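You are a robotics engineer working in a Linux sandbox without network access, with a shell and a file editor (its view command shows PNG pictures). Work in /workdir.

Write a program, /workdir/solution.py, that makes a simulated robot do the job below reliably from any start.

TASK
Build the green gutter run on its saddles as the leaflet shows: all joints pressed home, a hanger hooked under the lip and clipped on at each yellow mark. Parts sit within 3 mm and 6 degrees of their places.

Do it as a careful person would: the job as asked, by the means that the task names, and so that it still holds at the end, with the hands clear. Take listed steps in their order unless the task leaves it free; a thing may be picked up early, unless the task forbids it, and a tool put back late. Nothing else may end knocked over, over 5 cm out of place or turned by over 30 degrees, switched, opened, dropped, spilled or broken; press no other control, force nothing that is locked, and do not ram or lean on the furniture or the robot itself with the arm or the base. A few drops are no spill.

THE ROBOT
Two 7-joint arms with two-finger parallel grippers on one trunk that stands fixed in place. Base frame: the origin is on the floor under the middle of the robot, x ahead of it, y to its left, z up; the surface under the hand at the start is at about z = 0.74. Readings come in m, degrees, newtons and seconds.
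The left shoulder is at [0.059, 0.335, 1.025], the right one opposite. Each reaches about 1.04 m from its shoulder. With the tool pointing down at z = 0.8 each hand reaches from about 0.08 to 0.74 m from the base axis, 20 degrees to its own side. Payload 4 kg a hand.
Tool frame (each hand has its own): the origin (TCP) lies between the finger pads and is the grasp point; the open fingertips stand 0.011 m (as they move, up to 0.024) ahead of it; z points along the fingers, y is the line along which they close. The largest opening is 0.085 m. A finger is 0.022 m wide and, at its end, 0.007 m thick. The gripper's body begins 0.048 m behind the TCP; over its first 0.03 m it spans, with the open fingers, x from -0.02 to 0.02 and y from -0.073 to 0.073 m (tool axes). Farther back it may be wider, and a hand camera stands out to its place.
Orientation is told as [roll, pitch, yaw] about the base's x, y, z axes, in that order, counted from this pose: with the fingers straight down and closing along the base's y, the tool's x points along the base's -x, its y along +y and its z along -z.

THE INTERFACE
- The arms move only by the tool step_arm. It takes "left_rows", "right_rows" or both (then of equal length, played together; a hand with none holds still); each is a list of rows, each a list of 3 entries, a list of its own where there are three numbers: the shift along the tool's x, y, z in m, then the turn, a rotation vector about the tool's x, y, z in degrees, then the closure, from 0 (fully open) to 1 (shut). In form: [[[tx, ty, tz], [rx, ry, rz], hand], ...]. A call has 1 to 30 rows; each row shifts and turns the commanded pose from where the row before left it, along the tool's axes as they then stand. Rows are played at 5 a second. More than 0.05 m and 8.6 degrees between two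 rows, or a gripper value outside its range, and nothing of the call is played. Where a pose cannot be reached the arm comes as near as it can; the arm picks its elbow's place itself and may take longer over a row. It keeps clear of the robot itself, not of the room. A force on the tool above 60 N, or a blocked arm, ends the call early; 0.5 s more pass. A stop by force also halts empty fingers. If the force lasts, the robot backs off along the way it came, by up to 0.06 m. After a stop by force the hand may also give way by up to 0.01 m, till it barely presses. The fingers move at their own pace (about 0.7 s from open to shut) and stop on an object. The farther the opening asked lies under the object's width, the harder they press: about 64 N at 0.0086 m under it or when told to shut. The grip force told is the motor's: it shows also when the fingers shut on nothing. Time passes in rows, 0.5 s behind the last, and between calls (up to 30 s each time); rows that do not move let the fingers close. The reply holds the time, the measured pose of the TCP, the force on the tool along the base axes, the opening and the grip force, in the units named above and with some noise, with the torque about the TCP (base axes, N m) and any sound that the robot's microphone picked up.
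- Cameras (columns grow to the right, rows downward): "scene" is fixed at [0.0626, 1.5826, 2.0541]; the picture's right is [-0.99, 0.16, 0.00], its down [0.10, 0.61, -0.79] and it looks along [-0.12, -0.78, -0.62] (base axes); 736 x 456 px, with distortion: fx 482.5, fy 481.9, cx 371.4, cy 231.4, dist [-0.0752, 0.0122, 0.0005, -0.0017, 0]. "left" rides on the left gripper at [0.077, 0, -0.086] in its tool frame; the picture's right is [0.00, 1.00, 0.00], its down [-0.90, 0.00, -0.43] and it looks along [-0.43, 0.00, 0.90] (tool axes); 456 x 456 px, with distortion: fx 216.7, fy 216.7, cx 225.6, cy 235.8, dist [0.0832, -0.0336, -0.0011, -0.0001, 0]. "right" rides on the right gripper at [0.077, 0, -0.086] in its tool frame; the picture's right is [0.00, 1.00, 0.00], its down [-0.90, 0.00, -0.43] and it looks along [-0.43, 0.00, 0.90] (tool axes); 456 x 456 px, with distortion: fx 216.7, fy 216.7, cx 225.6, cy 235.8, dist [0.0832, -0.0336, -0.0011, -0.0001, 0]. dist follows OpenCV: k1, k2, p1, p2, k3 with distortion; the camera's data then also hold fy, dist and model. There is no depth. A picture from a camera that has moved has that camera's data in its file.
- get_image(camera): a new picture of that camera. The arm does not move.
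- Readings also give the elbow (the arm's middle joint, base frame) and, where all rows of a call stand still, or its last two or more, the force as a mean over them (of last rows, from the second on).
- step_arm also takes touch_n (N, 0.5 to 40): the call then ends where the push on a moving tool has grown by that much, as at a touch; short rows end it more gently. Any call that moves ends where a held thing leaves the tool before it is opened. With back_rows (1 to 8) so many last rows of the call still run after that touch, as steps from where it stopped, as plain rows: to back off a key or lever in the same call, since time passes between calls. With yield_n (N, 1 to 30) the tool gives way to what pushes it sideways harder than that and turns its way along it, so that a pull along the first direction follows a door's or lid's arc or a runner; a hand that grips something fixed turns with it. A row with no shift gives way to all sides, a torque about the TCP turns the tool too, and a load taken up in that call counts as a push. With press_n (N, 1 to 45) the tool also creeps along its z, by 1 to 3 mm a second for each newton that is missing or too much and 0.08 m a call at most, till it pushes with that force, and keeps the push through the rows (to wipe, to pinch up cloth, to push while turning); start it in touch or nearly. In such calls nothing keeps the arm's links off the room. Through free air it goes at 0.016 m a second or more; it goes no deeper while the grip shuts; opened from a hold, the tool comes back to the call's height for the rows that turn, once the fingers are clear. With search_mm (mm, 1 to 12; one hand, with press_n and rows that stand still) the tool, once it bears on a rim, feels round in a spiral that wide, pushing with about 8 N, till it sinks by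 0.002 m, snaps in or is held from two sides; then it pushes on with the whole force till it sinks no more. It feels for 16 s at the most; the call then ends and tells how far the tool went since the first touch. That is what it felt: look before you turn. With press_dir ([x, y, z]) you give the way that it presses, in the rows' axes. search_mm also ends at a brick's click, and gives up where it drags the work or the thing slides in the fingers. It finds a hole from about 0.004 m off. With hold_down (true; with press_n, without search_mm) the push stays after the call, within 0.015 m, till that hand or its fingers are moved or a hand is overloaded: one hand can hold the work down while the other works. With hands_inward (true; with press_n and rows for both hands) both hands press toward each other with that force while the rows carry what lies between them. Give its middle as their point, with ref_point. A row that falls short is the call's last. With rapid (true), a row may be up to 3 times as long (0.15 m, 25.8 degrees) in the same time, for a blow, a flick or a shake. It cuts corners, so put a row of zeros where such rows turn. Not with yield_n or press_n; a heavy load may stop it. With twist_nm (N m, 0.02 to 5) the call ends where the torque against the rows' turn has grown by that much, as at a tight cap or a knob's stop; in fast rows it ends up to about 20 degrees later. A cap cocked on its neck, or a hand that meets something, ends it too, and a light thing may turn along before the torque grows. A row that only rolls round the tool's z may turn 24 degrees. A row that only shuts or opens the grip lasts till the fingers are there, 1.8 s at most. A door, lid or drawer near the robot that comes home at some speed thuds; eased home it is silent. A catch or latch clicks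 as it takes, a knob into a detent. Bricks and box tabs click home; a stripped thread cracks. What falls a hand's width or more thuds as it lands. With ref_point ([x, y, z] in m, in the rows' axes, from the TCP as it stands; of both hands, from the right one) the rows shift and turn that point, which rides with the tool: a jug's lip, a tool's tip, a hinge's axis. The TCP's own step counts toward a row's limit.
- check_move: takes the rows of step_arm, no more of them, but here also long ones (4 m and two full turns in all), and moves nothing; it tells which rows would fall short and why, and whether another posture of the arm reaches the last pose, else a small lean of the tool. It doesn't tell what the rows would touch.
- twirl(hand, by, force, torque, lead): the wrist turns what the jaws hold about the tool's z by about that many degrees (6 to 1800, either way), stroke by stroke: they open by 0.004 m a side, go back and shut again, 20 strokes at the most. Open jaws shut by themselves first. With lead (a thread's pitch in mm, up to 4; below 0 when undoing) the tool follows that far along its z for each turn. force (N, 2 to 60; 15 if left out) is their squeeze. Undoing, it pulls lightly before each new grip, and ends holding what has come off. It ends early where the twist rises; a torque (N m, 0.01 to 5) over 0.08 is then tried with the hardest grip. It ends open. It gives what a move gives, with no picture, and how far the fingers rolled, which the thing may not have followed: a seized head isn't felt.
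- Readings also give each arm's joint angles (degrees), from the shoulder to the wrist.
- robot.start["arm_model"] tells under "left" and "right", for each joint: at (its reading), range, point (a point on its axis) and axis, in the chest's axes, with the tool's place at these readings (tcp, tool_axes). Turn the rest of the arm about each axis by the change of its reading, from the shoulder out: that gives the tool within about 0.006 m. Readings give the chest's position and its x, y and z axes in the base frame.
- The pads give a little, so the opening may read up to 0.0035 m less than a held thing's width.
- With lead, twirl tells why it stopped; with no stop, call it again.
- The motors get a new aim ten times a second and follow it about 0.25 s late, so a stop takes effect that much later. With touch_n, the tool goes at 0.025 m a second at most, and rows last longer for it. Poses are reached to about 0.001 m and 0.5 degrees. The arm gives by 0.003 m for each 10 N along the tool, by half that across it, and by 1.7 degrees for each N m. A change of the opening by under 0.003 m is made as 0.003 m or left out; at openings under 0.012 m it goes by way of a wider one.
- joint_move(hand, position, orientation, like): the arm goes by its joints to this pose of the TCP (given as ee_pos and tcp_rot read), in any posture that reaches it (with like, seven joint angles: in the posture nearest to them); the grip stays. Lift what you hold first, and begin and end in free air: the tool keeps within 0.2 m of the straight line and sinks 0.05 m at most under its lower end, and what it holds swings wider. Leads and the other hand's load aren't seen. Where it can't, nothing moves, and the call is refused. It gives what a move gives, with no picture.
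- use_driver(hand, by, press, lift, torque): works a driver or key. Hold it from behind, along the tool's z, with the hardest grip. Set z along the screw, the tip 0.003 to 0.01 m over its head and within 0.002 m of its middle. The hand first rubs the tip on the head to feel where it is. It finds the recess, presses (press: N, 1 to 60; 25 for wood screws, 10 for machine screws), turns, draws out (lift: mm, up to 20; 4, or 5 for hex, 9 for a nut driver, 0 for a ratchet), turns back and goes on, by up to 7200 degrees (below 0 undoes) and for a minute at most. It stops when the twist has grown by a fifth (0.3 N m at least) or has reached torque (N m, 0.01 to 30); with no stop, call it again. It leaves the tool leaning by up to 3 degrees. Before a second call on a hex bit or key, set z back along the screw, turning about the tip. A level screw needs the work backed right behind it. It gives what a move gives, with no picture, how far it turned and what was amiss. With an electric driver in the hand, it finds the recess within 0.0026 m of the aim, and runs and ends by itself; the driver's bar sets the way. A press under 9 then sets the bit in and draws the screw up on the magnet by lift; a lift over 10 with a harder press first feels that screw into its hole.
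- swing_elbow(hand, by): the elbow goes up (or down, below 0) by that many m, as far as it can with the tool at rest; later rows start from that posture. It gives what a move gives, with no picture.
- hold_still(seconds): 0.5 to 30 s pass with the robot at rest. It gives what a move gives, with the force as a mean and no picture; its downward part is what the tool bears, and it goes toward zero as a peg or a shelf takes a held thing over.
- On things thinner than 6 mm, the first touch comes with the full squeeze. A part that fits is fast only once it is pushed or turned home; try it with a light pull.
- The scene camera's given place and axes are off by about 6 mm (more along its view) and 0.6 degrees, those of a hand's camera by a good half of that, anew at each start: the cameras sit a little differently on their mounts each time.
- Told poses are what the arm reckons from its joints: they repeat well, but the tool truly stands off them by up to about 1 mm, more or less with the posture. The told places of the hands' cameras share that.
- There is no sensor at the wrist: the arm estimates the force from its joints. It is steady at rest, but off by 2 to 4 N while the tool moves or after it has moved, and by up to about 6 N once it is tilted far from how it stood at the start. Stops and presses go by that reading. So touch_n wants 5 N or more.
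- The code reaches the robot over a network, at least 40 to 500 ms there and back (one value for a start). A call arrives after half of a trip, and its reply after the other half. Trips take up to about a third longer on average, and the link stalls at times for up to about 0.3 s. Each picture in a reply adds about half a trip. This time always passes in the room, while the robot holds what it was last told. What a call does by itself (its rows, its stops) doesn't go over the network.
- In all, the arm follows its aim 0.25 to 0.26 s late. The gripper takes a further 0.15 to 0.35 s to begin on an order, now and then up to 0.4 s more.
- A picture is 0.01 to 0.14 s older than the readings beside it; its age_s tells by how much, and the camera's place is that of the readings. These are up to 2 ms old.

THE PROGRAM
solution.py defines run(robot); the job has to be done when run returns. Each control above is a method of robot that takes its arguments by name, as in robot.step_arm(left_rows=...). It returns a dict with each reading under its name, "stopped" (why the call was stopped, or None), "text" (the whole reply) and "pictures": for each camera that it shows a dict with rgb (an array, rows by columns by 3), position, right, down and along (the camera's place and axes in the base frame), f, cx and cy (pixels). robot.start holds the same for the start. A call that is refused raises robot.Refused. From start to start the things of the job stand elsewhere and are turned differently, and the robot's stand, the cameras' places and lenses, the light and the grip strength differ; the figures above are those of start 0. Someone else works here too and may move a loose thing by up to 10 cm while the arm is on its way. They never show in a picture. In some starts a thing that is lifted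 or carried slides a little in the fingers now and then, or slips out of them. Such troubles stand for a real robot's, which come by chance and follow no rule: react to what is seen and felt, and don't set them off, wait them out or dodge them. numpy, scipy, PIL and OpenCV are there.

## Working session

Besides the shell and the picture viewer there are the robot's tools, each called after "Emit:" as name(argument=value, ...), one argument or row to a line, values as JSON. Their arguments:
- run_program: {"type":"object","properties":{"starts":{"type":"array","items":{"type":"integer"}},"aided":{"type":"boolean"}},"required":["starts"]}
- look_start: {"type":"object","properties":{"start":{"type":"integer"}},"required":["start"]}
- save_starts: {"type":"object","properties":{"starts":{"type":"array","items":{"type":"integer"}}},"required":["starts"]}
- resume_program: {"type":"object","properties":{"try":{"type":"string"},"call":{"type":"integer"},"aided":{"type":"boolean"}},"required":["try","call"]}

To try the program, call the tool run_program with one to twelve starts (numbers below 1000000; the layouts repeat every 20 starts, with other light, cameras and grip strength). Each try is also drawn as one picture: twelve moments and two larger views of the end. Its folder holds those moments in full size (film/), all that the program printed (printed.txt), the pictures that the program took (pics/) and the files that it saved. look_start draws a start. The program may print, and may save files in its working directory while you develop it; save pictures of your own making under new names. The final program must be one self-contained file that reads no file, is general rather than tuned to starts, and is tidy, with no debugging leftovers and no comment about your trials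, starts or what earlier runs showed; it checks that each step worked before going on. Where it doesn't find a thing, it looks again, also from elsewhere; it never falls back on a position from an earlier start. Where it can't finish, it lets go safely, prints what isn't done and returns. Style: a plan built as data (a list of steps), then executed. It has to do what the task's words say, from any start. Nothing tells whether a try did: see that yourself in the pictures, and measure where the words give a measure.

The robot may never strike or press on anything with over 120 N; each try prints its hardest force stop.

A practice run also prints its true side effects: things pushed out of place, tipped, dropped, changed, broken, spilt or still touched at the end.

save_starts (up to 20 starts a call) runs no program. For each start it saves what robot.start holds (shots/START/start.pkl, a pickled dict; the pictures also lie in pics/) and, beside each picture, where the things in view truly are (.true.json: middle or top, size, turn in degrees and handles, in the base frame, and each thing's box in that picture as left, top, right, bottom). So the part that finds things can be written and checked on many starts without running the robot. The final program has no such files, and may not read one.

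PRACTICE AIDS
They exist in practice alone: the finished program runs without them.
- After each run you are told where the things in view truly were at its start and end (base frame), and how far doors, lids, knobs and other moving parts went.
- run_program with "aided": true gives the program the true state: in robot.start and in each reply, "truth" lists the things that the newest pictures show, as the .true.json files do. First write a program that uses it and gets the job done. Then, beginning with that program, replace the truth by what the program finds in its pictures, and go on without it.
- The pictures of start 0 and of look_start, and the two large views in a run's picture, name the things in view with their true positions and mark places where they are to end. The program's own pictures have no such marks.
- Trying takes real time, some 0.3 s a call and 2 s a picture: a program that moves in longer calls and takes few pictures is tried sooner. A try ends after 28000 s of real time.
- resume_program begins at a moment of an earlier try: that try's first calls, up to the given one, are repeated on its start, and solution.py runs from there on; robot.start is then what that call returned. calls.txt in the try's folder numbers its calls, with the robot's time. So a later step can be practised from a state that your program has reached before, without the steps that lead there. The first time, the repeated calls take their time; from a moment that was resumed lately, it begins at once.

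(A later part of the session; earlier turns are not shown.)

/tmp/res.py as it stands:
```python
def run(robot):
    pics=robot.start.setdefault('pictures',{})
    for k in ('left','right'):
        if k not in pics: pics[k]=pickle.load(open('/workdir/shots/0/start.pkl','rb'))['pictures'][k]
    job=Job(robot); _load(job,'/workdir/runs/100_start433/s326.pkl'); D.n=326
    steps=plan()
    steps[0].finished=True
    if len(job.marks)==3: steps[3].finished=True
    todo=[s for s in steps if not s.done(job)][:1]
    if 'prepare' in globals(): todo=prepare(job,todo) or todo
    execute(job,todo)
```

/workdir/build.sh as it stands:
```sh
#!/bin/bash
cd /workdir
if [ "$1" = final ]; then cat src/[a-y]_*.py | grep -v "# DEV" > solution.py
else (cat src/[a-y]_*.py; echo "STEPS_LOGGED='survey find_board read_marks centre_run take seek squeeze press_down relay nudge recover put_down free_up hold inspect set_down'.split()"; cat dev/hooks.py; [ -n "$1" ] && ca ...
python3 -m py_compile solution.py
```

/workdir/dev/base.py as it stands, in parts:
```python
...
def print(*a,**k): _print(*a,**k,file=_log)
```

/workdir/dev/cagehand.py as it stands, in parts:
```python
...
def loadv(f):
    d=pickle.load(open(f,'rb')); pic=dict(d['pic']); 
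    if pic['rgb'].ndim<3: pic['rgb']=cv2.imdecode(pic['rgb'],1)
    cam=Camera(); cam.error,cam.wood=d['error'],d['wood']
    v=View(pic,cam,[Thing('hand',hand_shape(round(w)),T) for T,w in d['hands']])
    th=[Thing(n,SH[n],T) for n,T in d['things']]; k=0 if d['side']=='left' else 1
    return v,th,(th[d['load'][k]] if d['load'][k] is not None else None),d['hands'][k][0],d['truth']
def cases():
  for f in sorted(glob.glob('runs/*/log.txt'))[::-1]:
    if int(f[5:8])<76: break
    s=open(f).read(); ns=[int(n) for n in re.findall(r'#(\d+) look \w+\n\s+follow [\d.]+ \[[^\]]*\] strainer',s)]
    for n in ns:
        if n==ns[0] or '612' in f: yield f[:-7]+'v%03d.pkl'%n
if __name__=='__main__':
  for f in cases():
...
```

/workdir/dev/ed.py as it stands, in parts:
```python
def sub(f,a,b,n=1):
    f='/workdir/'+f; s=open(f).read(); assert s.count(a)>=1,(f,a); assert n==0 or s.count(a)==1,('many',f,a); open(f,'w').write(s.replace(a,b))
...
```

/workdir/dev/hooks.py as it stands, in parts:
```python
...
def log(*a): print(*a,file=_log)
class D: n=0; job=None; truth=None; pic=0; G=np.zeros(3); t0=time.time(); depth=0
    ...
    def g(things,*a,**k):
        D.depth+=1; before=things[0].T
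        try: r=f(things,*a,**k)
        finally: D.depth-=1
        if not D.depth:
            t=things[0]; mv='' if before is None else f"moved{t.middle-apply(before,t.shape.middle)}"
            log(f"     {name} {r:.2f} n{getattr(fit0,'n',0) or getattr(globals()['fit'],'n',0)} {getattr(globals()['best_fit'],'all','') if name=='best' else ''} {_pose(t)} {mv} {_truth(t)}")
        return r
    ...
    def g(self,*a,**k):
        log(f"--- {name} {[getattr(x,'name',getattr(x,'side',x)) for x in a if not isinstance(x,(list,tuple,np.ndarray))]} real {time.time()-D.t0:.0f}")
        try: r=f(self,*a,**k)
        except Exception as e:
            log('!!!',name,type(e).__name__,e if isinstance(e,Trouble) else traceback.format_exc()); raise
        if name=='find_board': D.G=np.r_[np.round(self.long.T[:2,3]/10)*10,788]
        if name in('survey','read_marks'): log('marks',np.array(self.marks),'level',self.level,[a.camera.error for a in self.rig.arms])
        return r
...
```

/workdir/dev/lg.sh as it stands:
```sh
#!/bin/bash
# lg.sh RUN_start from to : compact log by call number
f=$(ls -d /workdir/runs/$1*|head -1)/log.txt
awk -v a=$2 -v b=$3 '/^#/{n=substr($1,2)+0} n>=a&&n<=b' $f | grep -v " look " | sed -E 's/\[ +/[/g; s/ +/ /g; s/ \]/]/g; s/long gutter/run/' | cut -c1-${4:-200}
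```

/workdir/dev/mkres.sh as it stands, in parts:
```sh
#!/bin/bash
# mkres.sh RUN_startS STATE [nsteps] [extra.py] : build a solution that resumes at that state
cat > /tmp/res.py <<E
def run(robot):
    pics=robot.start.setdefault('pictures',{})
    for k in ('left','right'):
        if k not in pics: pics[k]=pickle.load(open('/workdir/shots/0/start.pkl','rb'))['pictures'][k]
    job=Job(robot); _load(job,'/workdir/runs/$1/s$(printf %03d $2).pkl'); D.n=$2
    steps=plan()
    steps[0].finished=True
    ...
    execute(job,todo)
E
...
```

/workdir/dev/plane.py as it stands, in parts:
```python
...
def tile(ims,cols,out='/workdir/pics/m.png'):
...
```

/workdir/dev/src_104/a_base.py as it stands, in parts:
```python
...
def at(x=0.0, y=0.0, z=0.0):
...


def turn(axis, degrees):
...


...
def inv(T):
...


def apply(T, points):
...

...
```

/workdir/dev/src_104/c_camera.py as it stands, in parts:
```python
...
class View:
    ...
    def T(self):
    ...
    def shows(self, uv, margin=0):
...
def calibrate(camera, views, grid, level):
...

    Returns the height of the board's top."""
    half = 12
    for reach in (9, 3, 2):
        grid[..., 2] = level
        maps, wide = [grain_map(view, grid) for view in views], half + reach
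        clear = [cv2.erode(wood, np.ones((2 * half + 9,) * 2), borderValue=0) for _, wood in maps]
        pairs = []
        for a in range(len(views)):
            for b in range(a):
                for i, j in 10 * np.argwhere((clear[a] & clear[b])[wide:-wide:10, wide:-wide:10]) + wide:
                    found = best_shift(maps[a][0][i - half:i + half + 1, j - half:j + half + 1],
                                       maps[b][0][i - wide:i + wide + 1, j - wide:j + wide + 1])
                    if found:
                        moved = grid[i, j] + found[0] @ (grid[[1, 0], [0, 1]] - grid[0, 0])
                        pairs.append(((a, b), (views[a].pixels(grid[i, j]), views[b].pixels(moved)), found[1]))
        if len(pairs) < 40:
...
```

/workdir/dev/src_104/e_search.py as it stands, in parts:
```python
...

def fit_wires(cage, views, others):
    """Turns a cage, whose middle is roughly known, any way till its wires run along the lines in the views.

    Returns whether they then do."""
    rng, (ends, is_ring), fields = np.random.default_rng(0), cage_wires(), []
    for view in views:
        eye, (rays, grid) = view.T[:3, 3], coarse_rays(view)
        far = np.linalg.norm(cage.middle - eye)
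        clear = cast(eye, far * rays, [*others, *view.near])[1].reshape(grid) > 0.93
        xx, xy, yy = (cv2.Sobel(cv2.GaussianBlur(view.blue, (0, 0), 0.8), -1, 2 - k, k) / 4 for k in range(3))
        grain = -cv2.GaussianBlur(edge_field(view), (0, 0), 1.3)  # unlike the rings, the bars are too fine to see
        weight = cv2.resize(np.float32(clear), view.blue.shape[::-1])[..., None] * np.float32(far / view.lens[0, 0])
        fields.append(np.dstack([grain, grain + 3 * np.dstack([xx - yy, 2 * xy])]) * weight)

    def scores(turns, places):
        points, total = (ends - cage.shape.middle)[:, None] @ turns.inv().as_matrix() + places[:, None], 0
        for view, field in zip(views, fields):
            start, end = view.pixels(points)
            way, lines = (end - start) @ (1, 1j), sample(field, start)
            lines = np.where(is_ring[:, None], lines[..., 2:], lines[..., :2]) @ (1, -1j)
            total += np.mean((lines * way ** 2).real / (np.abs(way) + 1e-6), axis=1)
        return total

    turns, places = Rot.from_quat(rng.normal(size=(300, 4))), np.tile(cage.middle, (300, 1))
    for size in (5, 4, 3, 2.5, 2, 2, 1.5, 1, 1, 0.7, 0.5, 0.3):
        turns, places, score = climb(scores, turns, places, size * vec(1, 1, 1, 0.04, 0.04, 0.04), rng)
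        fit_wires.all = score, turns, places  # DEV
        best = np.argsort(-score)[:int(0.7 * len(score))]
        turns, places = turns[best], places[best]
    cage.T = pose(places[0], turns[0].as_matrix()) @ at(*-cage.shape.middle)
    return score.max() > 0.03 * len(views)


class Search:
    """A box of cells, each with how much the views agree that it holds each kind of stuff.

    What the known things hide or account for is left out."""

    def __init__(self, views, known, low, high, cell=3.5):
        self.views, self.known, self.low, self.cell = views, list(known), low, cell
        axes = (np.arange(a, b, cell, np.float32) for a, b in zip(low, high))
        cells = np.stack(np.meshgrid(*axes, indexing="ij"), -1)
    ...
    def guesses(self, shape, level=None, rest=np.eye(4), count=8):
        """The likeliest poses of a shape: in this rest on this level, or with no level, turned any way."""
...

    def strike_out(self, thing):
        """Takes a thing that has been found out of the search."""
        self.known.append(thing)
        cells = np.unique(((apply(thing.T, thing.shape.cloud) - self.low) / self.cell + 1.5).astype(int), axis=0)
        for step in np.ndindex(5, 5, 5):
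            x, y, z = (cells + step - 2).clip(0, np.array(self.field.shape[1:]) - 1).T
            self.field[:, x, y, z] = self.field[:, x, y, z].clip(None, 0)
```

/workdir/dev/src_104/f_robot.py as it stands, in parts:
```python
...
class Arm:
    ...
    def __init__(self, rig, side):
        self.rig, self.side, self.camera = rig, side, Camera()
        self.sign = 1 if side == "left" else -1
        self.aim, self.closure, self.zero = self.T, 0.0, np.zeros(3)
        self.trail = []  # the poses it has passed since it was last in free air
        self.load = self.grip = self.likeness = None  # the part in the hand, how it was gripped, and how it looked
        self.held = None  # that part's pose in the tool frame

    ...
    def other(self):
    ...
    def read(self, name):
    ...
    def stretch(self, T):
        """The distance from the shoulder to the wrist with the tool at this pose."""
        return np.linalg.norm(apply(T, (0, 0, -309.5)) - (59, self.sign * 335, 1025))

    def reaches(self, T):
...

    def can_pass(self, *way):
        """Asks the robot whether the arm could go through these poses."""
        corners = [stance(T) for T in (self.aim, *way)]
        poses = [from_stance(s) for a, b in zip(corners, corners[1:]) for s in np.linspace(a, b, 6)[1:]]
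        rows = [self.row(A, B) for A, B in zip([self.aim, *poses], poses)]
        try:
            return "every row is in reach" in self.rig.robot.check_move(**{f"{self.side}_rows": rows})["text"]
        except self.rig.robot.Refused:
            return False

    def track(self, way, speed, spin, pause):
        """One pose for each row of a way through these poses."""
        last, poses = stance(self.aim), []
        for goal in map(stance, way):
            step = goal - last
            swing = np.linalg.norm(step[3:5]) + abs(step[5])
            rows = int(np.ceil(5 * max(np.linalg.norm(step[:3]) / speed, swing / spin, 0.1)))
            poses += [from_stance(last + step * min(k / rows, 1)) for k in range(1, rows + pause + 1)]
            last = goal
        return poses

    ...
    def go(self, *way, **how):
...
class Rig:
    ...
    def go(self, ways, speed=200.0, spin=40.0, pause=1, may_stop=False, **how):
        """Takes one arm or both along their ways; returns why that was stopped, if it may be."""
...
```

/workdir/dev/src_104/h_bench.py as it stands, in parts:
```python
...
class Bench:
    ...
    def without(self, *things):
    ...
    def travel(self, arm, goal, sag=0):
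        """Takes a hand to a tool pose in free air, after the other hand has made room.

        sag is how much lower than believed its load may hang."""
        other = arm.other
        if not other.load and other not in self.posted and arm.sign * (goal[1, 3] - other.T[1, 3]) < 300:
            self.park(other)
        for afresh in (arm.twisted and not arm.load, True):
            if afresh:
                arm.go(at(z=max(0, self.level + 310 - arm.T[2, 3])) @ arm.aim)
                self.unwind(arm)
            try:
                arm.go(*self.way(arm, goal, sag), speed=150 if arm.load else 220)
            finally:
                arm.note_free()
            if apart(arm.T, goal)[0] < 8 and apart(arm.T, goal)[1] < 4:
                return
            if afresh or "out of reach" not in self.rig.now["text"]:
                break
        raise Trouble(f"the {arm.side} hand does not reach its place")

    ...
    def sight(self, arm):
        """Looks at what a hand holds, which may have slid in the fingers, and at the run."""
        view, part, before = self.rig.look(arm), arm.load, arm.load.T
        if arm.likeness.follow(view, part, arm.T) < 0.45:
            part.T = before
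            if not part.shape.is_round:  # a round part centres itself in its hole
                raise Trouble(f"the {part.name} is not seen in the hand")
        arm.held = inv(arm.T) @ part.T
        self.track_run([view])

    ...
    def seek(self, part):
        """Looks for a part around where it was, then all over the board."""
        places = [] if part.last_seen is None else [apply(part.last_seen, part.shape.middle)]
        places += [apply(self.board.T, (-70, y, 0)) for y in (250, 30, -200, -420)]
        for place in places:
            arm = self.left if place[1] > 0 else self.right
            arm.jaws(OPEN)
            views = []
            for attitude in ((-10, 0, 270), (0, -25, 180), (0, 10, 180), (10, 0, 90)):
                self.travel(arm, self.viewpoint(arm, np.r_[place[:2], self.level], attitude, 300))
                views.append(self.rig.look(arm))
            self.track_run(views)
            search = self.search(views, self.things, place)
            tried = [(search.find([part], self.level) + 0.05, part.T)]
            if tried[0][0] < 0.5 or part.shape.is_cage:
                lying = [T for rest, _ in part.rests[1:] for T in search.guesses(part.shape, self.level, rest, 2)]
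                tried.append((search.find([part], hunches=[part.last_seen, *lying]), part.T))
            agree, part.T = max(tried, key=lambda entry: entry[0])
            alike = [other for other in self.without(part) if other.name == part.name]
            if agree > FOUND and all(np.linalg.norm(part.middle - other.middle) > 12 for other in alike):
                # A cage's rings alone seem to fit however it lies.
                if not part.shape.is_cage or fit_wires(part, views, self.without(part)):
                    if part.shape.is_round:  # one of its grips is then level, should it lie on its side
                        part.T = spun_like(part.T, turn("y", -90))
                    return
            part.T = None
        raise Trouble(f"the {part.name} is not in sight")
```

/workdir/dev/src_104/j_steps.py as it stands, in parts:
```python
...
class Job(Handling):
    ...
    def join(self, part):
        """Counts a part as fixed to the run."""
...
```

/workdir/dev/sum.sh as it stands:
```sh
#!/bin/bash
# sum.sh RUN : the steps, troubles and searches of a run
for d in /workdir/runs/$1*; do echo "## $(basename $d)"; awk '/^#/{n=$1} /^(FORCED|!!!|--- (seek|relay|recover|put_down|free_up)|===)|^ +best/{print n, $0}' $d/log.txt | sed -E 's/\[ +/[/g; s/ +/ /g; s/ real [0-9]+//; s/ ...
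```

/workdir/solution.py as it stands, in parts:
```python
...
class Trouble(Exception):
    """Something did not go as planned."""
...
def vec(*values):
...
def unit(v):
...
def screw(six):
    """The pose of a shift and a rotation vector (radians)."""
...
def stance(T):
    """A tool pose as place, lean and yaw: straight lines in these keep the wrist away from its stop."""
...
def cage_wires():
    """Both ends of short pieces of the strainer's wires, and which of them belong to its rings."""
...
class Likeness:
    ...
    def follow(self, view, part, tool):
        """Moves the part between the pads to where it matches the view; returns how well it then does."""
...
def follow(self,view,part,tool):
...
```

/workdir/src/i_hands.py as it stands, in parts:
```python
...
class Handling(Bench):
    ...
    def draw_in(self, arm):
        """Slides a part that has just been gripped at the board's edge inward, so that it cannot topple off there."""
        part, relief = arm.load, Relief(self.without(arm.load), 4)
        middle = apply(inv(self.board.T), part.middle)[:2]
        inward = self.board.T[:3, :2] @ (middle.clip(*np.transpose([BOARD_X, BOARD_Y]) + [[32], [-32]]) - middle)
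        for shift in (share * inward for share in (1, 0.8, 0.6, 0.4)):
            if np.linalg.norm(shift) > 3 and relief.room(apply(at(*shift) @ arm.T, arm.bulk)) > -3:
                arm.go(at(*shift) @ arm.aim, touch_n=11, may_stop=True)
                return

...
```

```bash
cd /workdir && cat > /tmp/t4.py <<'E'
import glob,re
for name in ('strainer','outlet'):
  print(name)
  for f in sorted(glob.glob('runs/*/log.txt'))[::-1]:
    if int(f[5:8])<86: break
    s=open(f).read()
    for blk in re.split(r'\n=== ',s):
        m=re.findall(r'follow ([\d.]+) \[([^\]]*)\] %s \[[^\]]*\] \[[^\]]*\] err\[([^\]]*)\] y\S+ t(\d+)'%name,blk)
        if m: print(f[5:8],f[14:-8],' | '.join('%s s%.0f e%.0f t%s'%(a,float(b.split()[0]),(sum(float(x)**2 for x in c.split()[:2]))**.5,t) for a,b,c,t in m[:5]))
E
python3 /tmp/t4.py | head -90
```

```text
strainer
104 617 0.45 s-2 e0 t9 | 0.44 s-2 e1 t9 | 0.45 s-2 e0 t9 | 0.46 s-2 e0 t9 | 0.46 s-2 e1 t8
104 612 0.44 s-2 e3 t22 | 0.47 s1 e13 t22 | 0.46 s1 e13 t9 | 0.47 s2 e13 t9 | 0.49 s-0 e13 t9
104 609 0.64 s0 e0 t1 | 0.60 s0 e1 t1 | 0.59 s0 e0 t1 | 0.63 s-0 e1 t1
104 603 0.47 s-2 e0 t4 | 0.49 s1 e1 t3 | 0.49 s1 e1 t3 | 0.52 s-0 e2 t3
104 600 0.64 s-0 e0 t0 | 0.66 s-0 e1 t0 | 0.64 s0 e0 t0 | 0.71 s0 e1 t0
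104 510 0.63 s0 e1 t1 | 0.64 s0 e1 t1 | 0.66 s-0 e1 t1 | 0.69 s-0 e1 t1
103 433 0.62 s-0 e2 t1 | 0.64 s-0 e1 t1 | 0.64 s0 e1 t1 | 0.63 s0 e1 t1
100 434 0.72 s-2 e1 t0 | 0.72 s0 e1 t0 | 0.72 s0 e1 t0 | 0.69 s-0 e0 t0
100 433 0.67 s-0 e0 t0 | 0.63 s0 e1 t0 | 0.68 s-0 e1 t0 | 0.71 s0 e1 t0
100 432 0.74 s-0 e1 t0 | 0.71 s0 e2 t0 | 0.71 s-0 e1 t0 | 0.75 s0 e1 t0
100 424 0.65 s-0 e1 t0 | 0.64 s0 e1 t0 | 0.65 s0 e1 t0 | 0.66 s-0 e1 t0
100 423 0.60 s0 e0 t0 | 0.56 s0 e0 t1 | 0.57 s-0 e0 t0 | 0.59 s-0 e1 t0
100 415 0.66 s-0 e1 t1 | 0.66 s0 e1 t0 | 0.67 s0 e0 t1 | 0.68 s-1 e1 t1
098 416 0.71 s-0 e0 t0 | 0.57 s-1 e1 t0 | 0.56 s2 e0 t0 | 0.55 s-0 e0 t0
098 412 0.69 s-1 e1 t0 | 0.69 s-0 e0 t0 | 0.70 s0 e0 t1 | 0.67 s0 e1 t1
098 410 0.70 s-0 e0 t0 | 0.70 s0 e0 t0 | 0.65 s-0 e1 t0 | 0.72 s0 e1 t0
098 409 0.55 s-1 e1 t0 | 0.58 s1 e0 t0 | 0.60 s-0 e1 t0 | 0.57 s1 e0 t0
098 406 0.70 s0 e1 t1 | 0.71 s0 e1 t2 | 0.71 s-1 e1 t1 | 0.72 s1 e1 t1
097 400 0.66 s-1 e1 t0 | 0.65 s1 e0 t0 | 0.66 s-0 e0 t0 | 0.68 s-0 e1 t0
095 348 0.60 s-0 e1 t1
095 343 0.75 s-1 e1 t0
094 333 0.72 s-0 e0 t0 | 0.77 s0 e0 t0 | 0.77 s0 e1 t0 | 0.89 s0 e1 t0
088 326 0.71 s-1 e1 t0 | 0.70 s1 e1 t0 | 0.71 s0 e1 t0 | 0.72 s-0 e1 t0
088 325 0.70 s-1 e1 t0 | 0.69 s0 e0 t0 | 0.71 s0 e0 t1 | 0.74 s-0 e1 t0
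088 324 0.73 s1 e1 t0 | 0.72 s-1 e1 t0 | 0.71 s0 e1 t0 | 0.77 s-0 e1 t0
088 323 0.69 s0 e1 t1 | 0.66 s-0 e1 t1 | 0.67 s0 e1 t1 | 0.71 s0 e1 t1
088 322 0.69 s0 e1 t0 | 0.68 s-0 e1 t0 | 0.70 s-0 e1 t0 | 0.73 s0 e1 t0
087 333 0.59 s1 e1 t0 | 0.62 s-0 e0 t0 | 0.61 s0 e1 t0 | 0.64 s-1 e1 t0
087 321 0.55 s3 e2 t0 | 0.50 s0 e1 t1 | 0.51 s-0 e1 t0 | 0.54 s-1 e1 t0
087 320 0.65 s-0 e1 t0 | 0.65 s1 e1 t1 | 0.65 s-0 e1 t1 | 0.72 s-0 e1 t0
087 319 0.66 s-0 e1 t0 | 0.72 s0 e1 t0 | 0.72 s0 e1 t0 | 0.73 s-0 e1 t1
087 318 0.77 s1 e0 t0 | 0.78 s-0 e1 t0 | 0.77 s0 e1 t0 | 0.80 s-0 e0 t0
087 317 0.74 s-0 e2 t0 | 0.68 s1 e1 t0 | 0.71 s-1 e1 t0 | 0.76 s0 e1 t0
outlet
104 617 0.83 s0 e1 t0 | 0.91 s0 e1 t0 | 0.91 s-1 e0 t0 | 0.88 s0 e1 t0
104 612 0.77 s-1 e0 t1 | 0.88 s0 e0 t1 | 0.88 s0 e1 t1 | 0.88 s0 e1 t1
104 609 0.82 s-0 e1 t0 | 0.90 s0 e0 t0 | 0.90 s0 e1 t0 | 0.90 s-0 e1 t0
104 603 0.82 s-0 e1 t0 | 0.89 s-0 e1 t0 | 0.89 s0 e0 t0 | 0.88 s-0 e1 t0
104 600 0.83 s1 e1 t0 | 0.86 s-1 e1 t0 | 0.87 s-0 e1 t0 | 0.87 s-0 e1 t0
104 510 0.82 s1 e1 t0 | 0.87 s-0 e2 t0 | 0.87 s-0 e1 t0 | 0.85 s0 e1 t0
100 434 0.82 s0 e1 t0 | 0.89 s0 e0 t0 | 0.89 s-1 e0 t1 | 0.88 s0 e1 t0
100 433 0.83 s-0 e1 t0 | 0.90 s0 e1 t0 | 0.90 s0 e1 t0 | 0.89 s-0 e1 t0
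100 432 0.83 s0 e1 t0 | 0.89 s0 e1 t0 | 0.89 s-0 e1 t0 | 0.87 s0 e0 t1
100 424 0.81 s-1 e1 t0 | 0.88 s-0 e1 t0 | 0.88 s1 e1 t0 | 0.88 s-1 e0 t0
100 423 0.81 s-0 e1 t0 | 0.88 s-0 e0 t0 | 0.88 s-0 e0 t1 | 0.90 s-0 e0 t1
100 415 0.85 s2 e1 t0 | 0.89 s-1 e1 t0 | 0.89 s0 e1 t0 | 0.85 s-1 e0 t0
098 416 0.84 s0 e0 t0 | 0.90 s0 e0 t0 | 0.90 s0 e0 t0 | 0.85 s0 e0 t0
098 415 0.85 s2 e0 t0 | 0.89 s-1 e0 t0 | 0.89 s0 e0 t0 | 0.87 s-0 e0 t0
098 412 0.83 s1 e1 t0 | 0.89 s-0 e0 t0 | 0.89 s0 e1 t0 | 0.87 s0 e1 t0
098 410 0.82 s-1 e0 t0 | 0.89 s1 e1 t1 | 0.90 s-0 e1 t0 | 0.86 s-1 e1 t0
098 409 0.78 s-0 e1 t1 | 0.86 s0 e0 t0 | 0.85 s-0 e0 t0 | 0.84 s1 e1 t1
098 406 0.84 s-0 e1 t0 | 0.89 s0 e1 t0 | 0.90 s-0 e1 t0 | 0.92 s-0 e1 t0
097 400 0.84 s0 e1 t0 | 0.87 s1 e1 t0 | 0.87 s-0 e1 t0 | 0.83 s-0 e1 t0
088 333 0.85 s1 e1 t0 | 0.90 s-1 e1 t0 | 0.91 s0 e1 t1 | 0.86 s-0 e1 t0
088 326 0.84 s-2 e1 t1 | 0.88 s0 e1 t1 | 0.89 s0 e1 t1 | 0.88 s0 e2 t1
088 325 0.82 s1 e1 t0 | 0.89 s-0 e1 t0 | 0.89 s0 e1 t1 | 0.89 s-1 e1 t0
088 324 0.81 s-0 e0 t0 | 0.87 s-0 e1 t0 | 0.87 s0 e1 t0 | 0.86 s-1 e1 t0
088 323 0.81 s0 e1 t0 | 0.87 s0 e0 t0 | 0.88 s0 e0 t0 | 0.83 s0 e1 t0
088 322 0.78 s-1 e2 t1 | 0.86 s0 e0 t0 | 0.86 s0 e1 t0 | 0.82 s0 e1 t0
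087 333 0.85 s0 e1 t0 | 0.91 s-1 e1 t1 | 0.91 s1 e1 t0 | 0.89 s-0 e1 t0
087 321 0.82 s1 e2 t0 | 0.87 s-0 e1 t0 | 0.88 s-0 e1 t0 | 0.85 s0 e1 t0
087 320 0.86 s0 e1 t1 | 0.88 s0 e1 t0 | 0.88 s1 e1 t0 | 0.72 s-1 e3 t3 | 0.71 s-0 e3 t4
087 319 0.82 s1 e1 t0 | 0.89 s-1 e1 t0 | 0.89 s0 e0 t0 | 0.86 s-0 e1 t1
087 318 0.84 s-0 e0 t0 | 0.91 s-0 e1 t0 | 0.91 s-0 e1 t1 | 0.92 s1 e0 t0
087 317 0.83 s-0 e1 t0 | 0.90 s0 e1 t0 | 0.90 s-1 e2 t0 | 0.89 s-0 e1 t0
```

```bash
cd /workdir && cat > /tmp/t5.py <<'E'
exec(open('/workdir/dev/cagehand.py').read().replace("__name__=='__main__'","0"))
import inspect
src=open('src/e_search.py').read()
body=src[src.index('def fit_wires'):src.index('    turns, places = Rot.from_quat')].replace('def fit_wires','def wire_scores')+'    return scores\n'
exec(body)
k=0
for f in cases():
    v,th,cage,tool,tr_=loadv(f)
    if not tr_: continue
    u=[t for t in tr_ if 'strainer' in t['name']]
    if not u: continue
    u=u[0]; c=np.array(u['centre'])*1000
    sc=wire_scores(cage,[v],[t for t in th if t is not cage]); pivot=tool@at(z=6)
    grid=[(a,x,z) for a in np.arange(-32,33,2) for x in np.arange(-6,6.1,1) for z in np.arange(-4,14,1)]
    Ts=np.array([pivot@at(x,0,z)@turn('y',a)@inv(pivot)@cage.T for a,x,z in grid])
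    s=sc(Rot.from_matrix(Ts[:,:3,:3]),Ts[:,:3,:3]@cage.shape.middle+Ts[:,:3,3]); b=s.argmax(); T=Ts[b]
    s0=s[[abs(g[0])<=4 for g in grid]].max()
    print(f[5:8],f[14:-4],'t',u['tilt'],'> t%2.0f'%np.degrees(np.arccos(T[2,2])),np.array(grid[b]),'e%2.0f s%.3f s0 %.3f'%(np.linalg.norm(apply(T,cage.shape.middle)-c),s[b],s0),end='\n' if k%2 else ' || ',flush=True); k+=1
    if k>37: break
E
timeout 570 python3 /tmp/t5.py
```

```text
104 617/v366 t 9 > t20 [20.  5. 10.] e14 s0.096 s0 0.086 || 104 612/v317 t 22 > t20 [20.  2. -3.] e 2 s0.071 s0 0.042
104 612/v320 t 22 > t18 [18.  1. -2.] e 2 s0.077 s0 0.058 || 104 612/v323 t 9 > t26 [-26.  -3.  -2.] e17 s0.071 s0 0.062
104 612/v326 t 9 > t26 [-26.  -3.  -2.] e17 s0.069 s0 0.064 || 104 612/v329 t 9 > t 4 [-4. -6.  2.] e20 s0.050 s0 0.050
104 609/v269 t 1 > t 2 [-2.  2. -1.] e 2 s0.062 s0 0.062 || 104 603/v270 t 4 > t 0 [ 0. -3.  0.] e 2 s0.085 s0 0.085
104 600/v263 t 0 > t 0 [ 0.  2. -2.] e 2 s0.080 s0 0.080 || 104 510/v345 t 1 > t 2 [-2.  4. -2.] e 5 s0.080 s0 0.080
103 433/v339 t 1 > t 0 [ 0. -1.  0.] e 1 s0.066 s0 0.066 || 100 434/v270 t 0 > t 0 [ 0.  1. -1.] e 3 s0.073 s0 0.073
100 433/v338 t 0 > t 0 [ 0.  1. -1.] e 1 s0.079 s0 0.079 || 100 432/v269 t 0 > t 0 [ 0. -1.  0.] e 2 s0.081 s0 0.081
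100 424/v292 t 0 > t 0 [ 0.  2. -2.] e 2 s0.094 s0 0.094 || 100 423/v300 t 0 > t 0 [ 0.  3. -3.] e 3 s0.103 s0 0.103
100 415/v281 t 1 > t 2 [-2.  3. -3.] e 4 s0.076 s0 0.076 || 098 416/v267 t 0 > t 0 [ 0.  2. -2.] e 2 s0.069 s0 0.069
098 412/v269 t 0 > t 2 [-2.  4. -2.] e 3 s0.078 s0 0.078 || 098 410/v356 t 0 > t 2 [2. 0. 0.] e 1 s0.084 s0 0.084
098 409/v293 t 0 > t 0 [ 0.  2. -2.] e 3 s0.094 s0 0.094 || 098 406/v296 t 1 > t 0 [ 0.  2. -2.] e 1 s0.077 s0 0.077
097 400/v298 t 0 > t 0 [0. 0. 0.] e 1 s0.081 s0 0.081 || 095 348/v122 t 1 > t 2 [-2.  4. -4.] e 5 s0.101 s0 0.101
095 343/v117 t 0 > t 2 [ 2. -4.  2.] e 4 s0.074 s0 0.074 || 094 333/v379 t 0 > t 2 [-2.  3. -1.] e 3 s0.064 s0 0.064
088 326/v260 t 0 > t 2 [ 2.  0. -1.] e 1 s0.095 s0 0.095 || 088 325/v261 t 0 > t 0 [ 0.  2. -2.] e 1 s0.106 s0 0.106
088 324/v264 t 0 > t 4 [-4.  6. -3.] e 6 s0.120 s0 0.120 || 088 323/v387 t 1 > t 2 [-2.  5. -3.] e 5 s0.077 s0 0.077
088 322/v285 t 0 > t 2 [-2.  4. -2.] e 3 s0.102 s0 0.102 || 087 333/v327 t 0 > t 0 [ 0.  3. -2.] e 4 s0.067 s0 0.067
087 321/v257 t 0 > t 0 [0. 2. 3.] e 3 s0.070 s0 0.070 || 087 320/v252 t 0 > t10 [-10.  -3.   4.] e 7 s0.062 s0 0.055
087 319/v263 t 0 > t 4 [ 4. -5.  3.] e 6 s0.059 s0 0.059 || 087 318/v264 t 0 > t 0 [ 0.  2. -1.] e 3 s0.072 s0 0.072
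087 317/v269 t 0 > t 0 [ 0.  1. -1.] e 2 s0.105 s0 0.105 || 083 332/v255 t 0 > t 0 [ 0.  1. -2.] e 2 s0.084 s0 0.084
```

```bash
cd /workdir && cat runs/{08[6-9],09,10}*/log.txt | grep -E "^ +follow" | sed -E 's/\[[^]]*\]//' | awk '{print $3, $2}' | awk '{k=$1; v=$2; n[k]++; if(v<0.6){s[k]=s[k]" "v}} END{for(k in n) print k,n[k],s[k]}' | cut -c1-400
```

```text
strainer 128  0.55 0.50 0.51 0.54 0.59 0.55 0.58 0.57 0.57 0.56 0.55 0.56 0.57 0.59 0.47 0.49 0.49 0.52 0.59 0.44 0.47 0.46 0.47 0.49 0.45 0.44 0.45 0.46 0.46
hanger 400  0.53 0.52 0.54 0.47 0.47 0.47 0.46 0.46 0.44
joiner 37 
short 38 
outlet 125 
```

```bash
cd /workdir && grep -E "^ +follow 0\.(4|5[0-4]).* hanger" runs/{08[6-9],09,10}*/log.txt | sed -E 's/ +/ /g; s/runs.//; s/.log.txt//' | cut -c1-170
```

```text
087_start320: follow 0.53 [ 3.5 0. -0. ] hanger [ 15. 117.8 149.1] [ 0.3 -30. -0.4] err[-5. -0.2 2.1] y-90.0 t19
087_start320: follow 0.52 [-0.4 0. -0. ] hanger [ 9.7 118. 104.7] [ 0.3 -30. -0.4] err[-5.3 -0. 1.7] y-90.0 t19
087_start320: follow 0.54 [ 0.9 0. -0. ] hanger [ -3.7 117.6 105.4] [ 0.3 -30.3 -0.4] err[-4.7 0.6 1.4] y-90.0 t20
087_start320: follow 0.47 [ 3.4 -0.1 -0.2] hanger [ 2.5 115.7 99.1] [ -0.3 -15.7 -0.2] err[-6.5 0.7 1.1] y-90.0 t14
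088_start323: follow 0.47 [-5.6 0.1 0. ] hanger [ 10.7 117.8 156.3] [ -0. -29.8 -0.1] err[-7.3 -0.2 16.3] y-90.0 t16
088_start323: follow 0.47 [-0.4 0. -0. ] hanger [ 14.4 116.1 150.9] [ -0.2 -30.3 0. ] err[-7.6 0.1 16.9] y-90.0 t16
088_start323: follow 0.46 [6.7 0.3 0.2] hanger [ 10.5 115.9 98.6] [ 0.3 -30.5 -0.3] err[-8.5 0.9 11.6] y-90.0 t23
088_start323: follow 0.46 [0.3 0.2 0. ] hanger [ 9.7 115.6 103.7] [ -0. -29.8 -0.1] err[-8.3 0.6 10.7] y-90.0 t23
088_start323: follow 0.44 [0.2 0.4 0.2] hanger [ -6. 116.3 105.2] [ -0.1 -30.6 0.4] err[-9. 0.3 10.2] y-89.0 t23
```

```bash
cd /workdir && cat > /tmp/e.py <<'E'
exec(open('/workdir/dev/ed.py').read())
sub('src/f_robot.py','''        self.sign = 1 if side == "left" else -1
''','''        self.sign = 1 if side == "left" else -1
        self.shoulder = vec(59, self.sign * 335, 1025)
''')
sub('src/f_robot.py','''(0, 0, -309.5)) - (59, self.sign * 335, 1025))
''','''(0, 0, -309.5)) - self.shoulder)
''')
sub('src/f_robot.py','''    def can_pass(self, *way):
''','''    def bent(self, T):
        """A tool pose, leaned toward the shoulder as far as it takes to keep the elbow from locking straight."""
        axis = unit(np.cross(inv(T)[:3] @ (*self.shoulder, 1), (0, 0, 1)))
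        poses = (T @ screw(np.r_[0, 0, 0, np.radians(lean) * axis]) for lean in range(45))
        if self.stretch(T) > 722: log('BENT', self.side, self.stretch(T), stance(T))  # DEV
        return next((leaned for leaned in poses if self.stretch(leaned) < 722), T)

    def can_pass(self, *way):
''')
sub('src/f_robot.py','''        for goal in map(stance, way):
            step''','''        for goal in (stance(self.bent(T)) for T in way):
            step''')
sub('src/h_bench.py','''        other = arm.other
        if not other.load and other not in self.posted''','''        other, goal = arm.other, arm.bent(goal)
        if not other.load and other not in self.posted''')
sub('src/h_bench.py','''        if arm.likeness.follow(view, part, arm.T) < 0.45:
            part.T = before
            if not part.shape.is_round:  # a round part centres itself in its hole
                raise Trouble(f"the {part.name} is not seen in the hand")
''','''        if arm.likeness.follow(view, part, arm.T) < 0.5:
            part.T = before
            if not part.shape.is_round or (inv(self.long.T) @ before)[2, 3] > 85:  # lower down, the back wall hides it
                raise Trouble(f"the {part.name} is not seen in the hand as it was gripped")
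''')
sub('src/h_bench.py','''fit_wires(part, views, self.without(part)):''','''search.fit_wires(part):''')
sub('src/i_hands.py','''                arm.go(at(*shift) @ arm.aim, touch_n=11, may_stop=True)
''','''                lifted = at(z=3) @ arm.aim  # dragged by its foot, it would tilt between the pads
                arm.go(lifted, at(*shift) @ lifted, touch_n=11, may_stop=True)
''')
sub('src/i_hands.py','''"""Slides a part that has just been gripped at the board's edge inward, so that it cannot topple off there."""''','''"""Moves a part that has just been gripped at the board's edge inward, so that it cannot topple off there."""''')
s=open('src/e_search.py').read()
a=s.index('def fit_wires'); b=s.index('class Search')
body=s[a:b].rstrip()+'\n'; s=s[:a]+s[b:]
body=body.replace('def fit_wires(cage, views, others):','def fit_wires(self, cage):').replace('in views:','in self.views:').replace('[*others,','[*self.known,').replace('zip(views,','zip(self.views,').replace('len(views)','len(self.views)').replace('fit_wires.all','Search.all')
body=body.replace('''    rng, (ends, is_ring), fields = np.random.default_rng(0), cage_wires(), []
''','''    rng, (ends, is_ring), fields = np.random.default_rng(0), cage_wires(), []
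    middles = np.array([cage.middle, *(apply(T, cage.shape.middle) for T in self.guesses(cage.shape))])
    middle = np.median(middles[np.linalg.norm(middles - cage.middle, axis=1) < 60], axis=0)
''').replace('np.linalg.norm(cage.middle - eye)','np.linalg.norm(middle - eye)').replace('np.tile(cage.middle,','np.tile(middle,')
body=body.replace("total += np.mean((lines","total += np.mean(view.shows(start) * (lines")
body=''.join(('    '+l if l.strip() else l) for l in body.splitlines(True))
s=s.replace('    def strike_out',body+'\n    def strike_out')
open('src/e_search.py','w').write(s)
E
python3 /tmp/e.py && ./build.sh && awk 'length>120' solution.py | grep -v "log(\|pickle\|f\"" | head; grep -n "def shows" -A4 src/c_camera.py; sed -n '/def fit_wires/,/def strike_out/p' src/e_search.py
```

```text
STEPS_LOGGED='survey find_board read_marks centre_run take seek squeeze press_down relay nudge recover put_down free_up hold inspect set_down'.split()
        things=[(t.name,t.T) for t in j.things],load=[j.things.index(a.load) if a.load in j.things else None for a in self.arms],run=[j.things.index(t) for t in j.run if t in j.things]),open(f'v{D.n:03d}.pkl','wb'))
        cams=[(a.camera.error,a.camera.wood) for a in job.rig.arms],closure=[a.closure for a in job.rig.arms],aims=[a.aim for a in job.rig.arms]),open(name,'wb'))
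    for a,c,cl,aim in zip(job.rig.arms,d['cams'],d['closure'],d['aims']): a.camera.error,a.camera.wood=c; a.closure=cl; a.aim=aim
79:    def shows(self, uv, margin=0):
80-        return np.all((uv >= margin) & (uv <= vec(*self.rgb.shape[1::-1]) - 1 - margin), axis=-1)
81-
82-
83-def grain_map(view, grid):
    def fit_wires(self, cage):
        """Turns a cage, whose middle is roughly known, any way till its wires run along the lines in the views.

        Returns whether they then do."""
        rng, (ends, is_ring), fields = np.random.default_rng(0), cage_wires(), []
        middles = np.array([cage.middle, *(apply(T, cage.shape.middle) for T in self.guesses(cage.shape))])
        middle = np.median(middles[np.linalg.norm(middles - cage.middle, axis=1) < 60], axis=0)
        for view in self.views:
            eye, (rays, grid) = view.T[:3, 3], coarse_rays(view)
            far = np.linalg.norm(middle - eye)
            clear = cast(eye, far * rays, [*self.known, *view.near])[1].reshape(grid) > 0.93
            xx, xy, yy = (cv2.Sobel(cv2.GaussianBlur(view.blue, (0, 0), 0.8), -1, 2 - k, k) / 4 for k in range(3))
            grain = -cv2.GaussianBlur(edge_field(view), (0, 0), 1.3)  # unlike the rings, the bars are too fine to see
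            weight = cv2.resize(np.float32(clear), view.blue.shape[::-1])[..., None] * np.float32(far / view.lens[0, 0])
            fields.append(np.dstack([grain, grain + 3 * np.dstack([xx - yy, 2 * xy])]) * weight)

        def scores(turns, places):
            points, total = (ends - cage.shape.middle)[:, None] @ turns.inv().as_matrix() + places[:, None], 0
            for view, field in zip(self.views, fields):
                start, end = view.pixels(points)
                way, lines = (end - start) @ (1, 1j), sample(field, start)
                lines = np.where(is_ring[:, None], lines[..., 2:], lines[..., :2]) @ (1, -1j)
                total += np.mean(view.shows(start) * (lines * way ** 2).real / (np.abs(way) + 1e-6), axis=1)
            return total

        turns, places = Rot.from_quat(rng.normal(size=(300, 4))), np.tile(middle, (300, 1))
        for size in (5, 4, 3, 2.5, 2, 2, 1.5, 1, 1, 0.7, 0.5, 0.3):
            turns, places, score = climb(scores, turns, places, size * vec(1, 1, 1, 0.04, 0.04, 0.04), rng)
            Search.all = score, turns, places  # DEV
            best = np.argsort(-score)[:int(0.7 * len(score))]
            turns, places = turns[best], places[best]
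        cage.T = pose(places[0], turns[0].as_matrix()) @ at(*-cage.shape.middle)
        return score.max() > 0.03 * len(self.views)

    def strike_out(self, thing):
```

```bash
cd /workdir && dev/mkres.sh 104_start612 354 1
```

```text
(no output)
```

Emit:
resume_program(
  try="104_start612",
  call=354,
  aided=true,
)

```text
start 612: the program ran to its end; ended at 805 s after 71 calls; force stops 0; side effects: none; picture: runs/105_start612/film.png
truly, at the start (base frame, m): long green gutter middle [0.67, 0.05, 0.833], turned -90.0 degrees; hidden hanger middle [0.507, 0.04, 0.773], turned -90.0 degrees; hidden hanger middle [0.507, -0.035, 0.773], turned -90.0 degrees; hidden hanger middle [0.507, -0.11, 0.773], turned -90.0 degrees; wire leaf strainer middle [0.711, 0.392, 0.789], turned -5.0 degrees; green slip joiner middle [0.507, -0.206, 0.799], turned 0.0 degrees; short green gutter middle [0.507, -0.38, 0.797], turned 0.0 degrees; green left-hand end cap middle [0.672, 0.318, 0.8], turned -180.0 degrees; green right-hand end cap middle [0.672, -0.415, 0.8], turned 0.0 degrees; drop outlet middle [0.497, 0.11, 0.768], turned 126.0 degrees
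truly, at the end (base frame, m): long green gutter middle [0.673, 0.05, 0.833], turned -90.0 degrees; hidden hanger middle [0.676, 0.164, 0.871], turned -90.0 degrees; hidden hanger middle [0.675, -0.025, 0.871], turned -90.0 degrees; hidden hanger middle [0.675, -0.216, 0.87], turned -90.0 degrees; wire leaf strainer middle [0.696, 0.069, 0.81], turned -56.0 degrees; green slip joiner middle [0.672, -0.111, 0.831], turned 0.0 degrees; short green gutter middle [0.672, -0.207, 0.833], turned 0.0 degrees; green left-hand end cap middle [0.672, 0.317, 0.8], turned -180.0 degrees; green right-hand end cap middle [0.672, -0.415, 0.8], turned 0.0 degrees; drop outlet middle [0.694, 0.07, 0.777], turned 135.0 degrees; clip middle [0.739, -0.025, 0.872], turned to -3.9 degrees (shut -6.0, open 25.0); clip middle [0.739, 0.164, 0.872], turned to -3.9 degrees (shut -6.0, open 25.0); clip middle [0.738, -0.216, 0.871], turned to -1.5 degrees (shut -6.0, open 25.0); gutter kit board middle [0.6, -0.05, 0.768], turned -90.0 degrees; gutter leaflet middle [0.939, 0.117, 0.873], turned -95.0 degrees; orange crew t-shirt middle [0.933, -0.352, 0.784], its own corners (two of the hem, then the upper outer ends) [[1.027, -0.344, 0.743], [0.923, -0.371, 0.742], [1.014, -0.223, 0.752], [1.002, -0.412, 0.741]], the middle of its top edge [0.823, -0.32, 0.744], 12% lying open
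truly, parts that move: clip turns from -6 (shut) to 25 (open) degrees: -1.4 at the start, -1.5 to -1.4 on the way, -1.5 at the end; clip turns from -6 (shut) to 25 (open) degrees: -1.4 at the start, -1.5 to -1.4 on the way, -1.5 at the end; clip turns from -6 (shut) to 25 (open) degrees: -3.9 at the start, -3.9 to -3.9 on the way, -3.9 at the end; clip turns from -6 (shut) to 25 (open) degrees: -3.8 at the start, -3.8 to -3.8 on the way, -3.8 at the end; clip turns from -6 (shut) to 25 (open) degrees: -3.9 at the start, -3.9 to -3.9 on the way, -3.9 at the end
the gutter run is built
```

```bash
cd /workdir && dev/sum.sh 105 && dev/lg.sh 105_start612 354 430 150 | grep -vE "^ fit .* (board|run) " | head -90
```

```text
## 105_start612
 === set the strainer into the outlet (state 354)
 --- seek ['strainer']
#362 best 0.20  strainer [-69.6 111. 0.6] [-0. -0. 56.3] err[-81.6 92. -29.4] y-80.0 t58
#362 best 0.26  strainer [-14.7 86.4 54.5] [42.8 -34.2 -83.8] moved[54.9 -24.5 53.9] err[-26.7 67.4 24.5] y-80.0 t58
#370 best 0.50  strainer [20. 21.2 0.6] [-0.1 0. 30.7] err[8. 2.2 -29.4] y-80.0 t58
#370 best 0.58  strainer [17.6 16.1 12. ] [166. 26.3 151.3] moved[-2.3 -5.1 11.4] err[5.6 -2.9 -18. ] y-80.0 t58
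#370 --- free_up ['strainer']
#370 --- relay ['strainer']
#390 --- seek ['strainer']
#399 best 0.71  strainer [-150.5 152.4 0.6] [0. -0.1 -36.2] err[0.5 -1.6 -0.4] y-50.0 t0
#399 best 0.74  strainer [-150.2 152.6 1.7] [-0. -1.1 25.7] moved[0.2 0.2 1.1] err[0.8 -1.4 0.7] y-50.0 t0
#355 [624] L[-67.4 254.5 176.7][-9.7 0.1 269.7] F[-2 0 0] w85.2 d0.9 
#357 [628] L[-186.5 249.9 140.][-0.2 -25.1 180.2] F[-2 -1 0] w85.2 d0.7 
#359 [631] L[-63. 249.1 176.9][0.2 10.1 180.1] F[-1 0 -2] w85.2 d0.9 
#361 [635] L[-67.7 244.3 176.3][10.2 0.1 89.9] F[0 0 0] w85.2 d0.4 
 best 0.20 n215 [0.1, 0.12, 0.09, 0.2, 0.09, 0.03, 0.07, 0.1] strainer [-69.6 111. 0.6] [-0. -0. 56.3] err[-81.6 92. -29.4] y-80.0 t58
 best 0.26 n189 [0.2, 0.11, 0.22, 0.23, 0.24, 0.18, 0.24, 0.26, 0.22, 0.25] strainer [-14.7 86.4 54.5] [42.8 -34.2 -83.8] moved[54.9 -24.5 53.9] err[-
#363 [654] L[-68. 35.1 176.7][-10.4 -0.2 270.3] F[-2 -1 1] w85.2 d0.6 
#365 [659] L[-187.7 30.3 140.6][0.1 -25. 179.7] F[-2 -2 1] w85.2 d1.4 
#367 [661] L[-62.2 29.5 176.5][-0.2 9.8 180.2] F[-2 -1 0] w85.2 d1.1 
#369 [665] L[-68.4 25. 175.8][10.2 0.3 89.7] F[-1 -1 0] w85.2 d0.9 
 best 0.50 n280 [0.5] strainer [20. 21.2 0.6] [-0.1 0. 30.7] err[8. 2.2 -29.4] y-80.0 t58
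 best 0.58 n269 [0.47, 0.46, 0.58, 0.49, 0.56, 0.53, 0.56, 0.46, 0.56, 0.49] strainer [17.6 16.1 12.] [166. 26.3 151.3] moved[-2.3 -5.1 11.4] err[5.6 
--- take [] real 729
--- free_up ['strainer'] real 731
--- relay ['strainer'] real 731
#371 can_pass left True [15.9 19.9 31.9 3. -18.1 189.3] [-155.8 154. 17.6 -15. 26. 209.9]
#372 [695] L[2. 17.1 75.][2.8 -18.1 189.4] F[-1 -1 0] w85.2 d0.6 
 fit 0.55 n94 strainer [22.8 20.1 14.2] [-0. -48.3 9.2] moved[-0. -0.9 -0.] err[10.8 1.1 -15.8] y-80.0 t58
#374 [697] L[1.9 17.2 75.9][2.8 -18.1 189.4] F[-1 -1 0] w70.1 d0.9 
#375 [698] L[2.8 17.2 72.1][2.8 -18.1 189.4] F[-1 0 1] w70.1 d0.5 
#376 [700] L[15.7 19.1 31.6][3.3 -18.2 189.3] F[-1 -2 -1] w70.1 d0.3 
#377 [702] L[15.6 19.1 32.1][3.2 -18.1 189.2] F[-4 -1 0] w55.2 d0.4 
#379 [707] L[16.2 19.1 38.5][3.3 -18.2 189.2] F[-2 -2 -1] w55.2 d0.5 
--- set_down ['left'] real 769
#380 [712] L[-156. 154.1 72.][-14.7 25.7 210.] F[-1 -2 -2] w55.2 d0.9 
#381 [715] L[-155.9 154.5 16.8][-15. 26. 209.9] F[-1 -2 0] w55.2 d1.0 
#382 [716] L[-155.6 154.6 17.8][-15.1 25.8 210.] F[-1 -2 -1] w55.2 d1.0 
#383 [718] L[-155.6 154.6 17.8][-15.1 25.9 210.] F[-1 -2 -1] w70.3 d1.0 
#384 [719] L[-116.8 177.7 95.6][-15.1 25.8 210.] F[-1 -4 -1] w70.3 d0.4 
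--- inspect [] real 782
#385 [723] L[-113.1 148.8 167.3][-0.1 -25.1 179.8] F[-2 -2 2] w70.3 d0.9 R[-114.7 -200.3 166.9][0.1 -25. 180.1] F[0 0 0] w85.2 d0.8 
#388 [726] L[-32. 59.5 198.7][-0. 0.3 180.1] F[0 -1 1] w70.3 d1.2 R[-31.8 -340.6 200.9][-0.2 0.1 179.9] F[0 0 1] w85.2 d1.1 
--- seek ['strainer'] real 791
#391 [729] L[-32. 59.7 199.][-0. 0.3 180.1] F[0 -1 1] w85.2 d0.4 
#392 [733] L[-162.7 155.9 176.7][-10. -0.1 269.8] F[-1 -2 0] w85.2 d0.7 
#394 [738] L[-281.2 149.7 140.1][-0.1 -25. 180.3] F[-1 0 1] w85.2 d0.8 
#396 [740] L[-157.7 150.4 176.2][0.1 10.2 180.1] F[0 -1 -1] w85.2 d0.1 
#398 [744] L[-163.3 145.2 176.][10.1 -0.2 89.8] F[-1 -1 0] w85.2 d0.4 
 best 0.71 n384 [0.71] strainer [-150.5 152.4 0.6] [0. -0.1 -36.2] err[0.5 -1.6 -0.4] y-50.0 t0
 best 0.74 n384 [0.74] strainer [-150.2 152.6 1.7] [-0. -1.1 25.7] moved[0.2 0.2 1.1] err[0.8 -1.4 0.7] y-50.0 t0
#400 [769] L[-158.7 150.6 56.5][1.2 -10.7 186.9] F[0 0 0] w85.2 d0.7 
 fit 0.55 n96 strainer [-150.8 151.9 2.3] [-0. -0.9 6.7] moved[-0.6 -0.4 0.] err[0.2 -2.1 1.3] y-50.0 t0
#402 [770] L[-158.6 150.7 56.7][1.2 -10.8 186.9] F[0 0 0] w72.5 d0.2 
#403 [772] L[-158.4 151.8 53.9][1.2 -10.7 186.9] F[0 0 0] w72.5 d1.0 
#404 [772] L[-158.8 150.8 53.8][1.1 -10.7 186.4] F[0 0 1] w72.5 d0.2 
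#405 [775] L[-151.4 151.4 12.3][1.1 -10.7 186.4] F[-1 -2 2] w72.5 d0.7 
#406 [776] L[-151.2 152. 12.7][1.4 -10.9 186.3] F[1 -1 1] w54.7 d0.3 
#408 [780] L[-102.5 18. 18.3][-0.2 -10.2 179.7] F[-2 -3 1] w54.7 d1.4 
#409 [783] L[24.7 19. 146.1][0.4 -10.1 180.] F[-2 -1 1] w54.7 d0.7 
 follow 0.69 [-1.3 0.1 0.] strainer [25. 19.1 137.] [0.4 0. 0.1] err[-0. 0.1 2.] y-57.0 t1
#411 [786] L[25.1 17.8 100.3][-0.1 -10. 179.6] F[-1 -1 1] w54.7 d0.8 
#412 [787] L[25. 18.1 100.][0. -10. 180.1] F[-2 -1 0] w54.7 d0.6 
 follow 0.63 [1. -0. 0.] strainer [25.2 18.1 89.9] [-0. 0.1 0.1] err[0.2 -0.9 0.9] y-57.0 t1
#414 [790] L[25.3 19.1 101.2][-0.2 -10.5 180.1] F[-1 -1 0] w54.7 d0.5 
 follow 0.67 [-0.3 0. 0.] strainer [25.6 19.1 91.4] [-0.2 -0.4 0.1] err[0.6 -0.9 1.4] y-57.0 t1
#416 [795] L[24.5 19.1 59.5][0. -10. 180.1] F[0 -1 0] w54.7 d1.0 
#417 [796] L[25.6 18.3 58.4][-0.1 -10. 179.6] F[1 -1 1] w54.7 d0.7 
 follow 0.73 [0.7 0. 0.] strainer [25.9 18.3 47.9] [-0. 0.1 -0.4] err[-0.1 -0.7 0.9] y-57.0 t1
#419 [798] L[24.5 18.4 59.4][0. -10. 180.1] F[1 0 0] w54.7 d0.7 
#420 [799] L[25.7 18.1 59.6][0. -10. 180.1] F[0 0 0] w54.7 d0.8 
#421 [800] L[25.8 18.9 33.][-0.1 -10.4 180.1] F[1 -1 3] w54.7 d1.6 
#422 [802] L[25.7 18.9 33.][-0.1 -10.4 180.1] F[2 -1 2] w54.7 d0.1 
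#423 [803] L[26.5 18.6 32.8][-0.1 -10.3 180.1] F[0 -1 1] w67.9 d0.8 
#424 [804] L[13.4 19. 101.5][-0.1 -10.4 180.1] F[0 1 0] w67.9 d0.7 
 fit 0.75 n96 strainer [26.1 18.1 21.1] [0.6 -1.4 0.1] moved[0.1 -0.8 -1.4] err[0.1 -0.9 -0.9] y-56.0 t0
```

```bash
cd /workdir && dev/mkres.sh 104_start612 277 3
```

```text
(no output)
```

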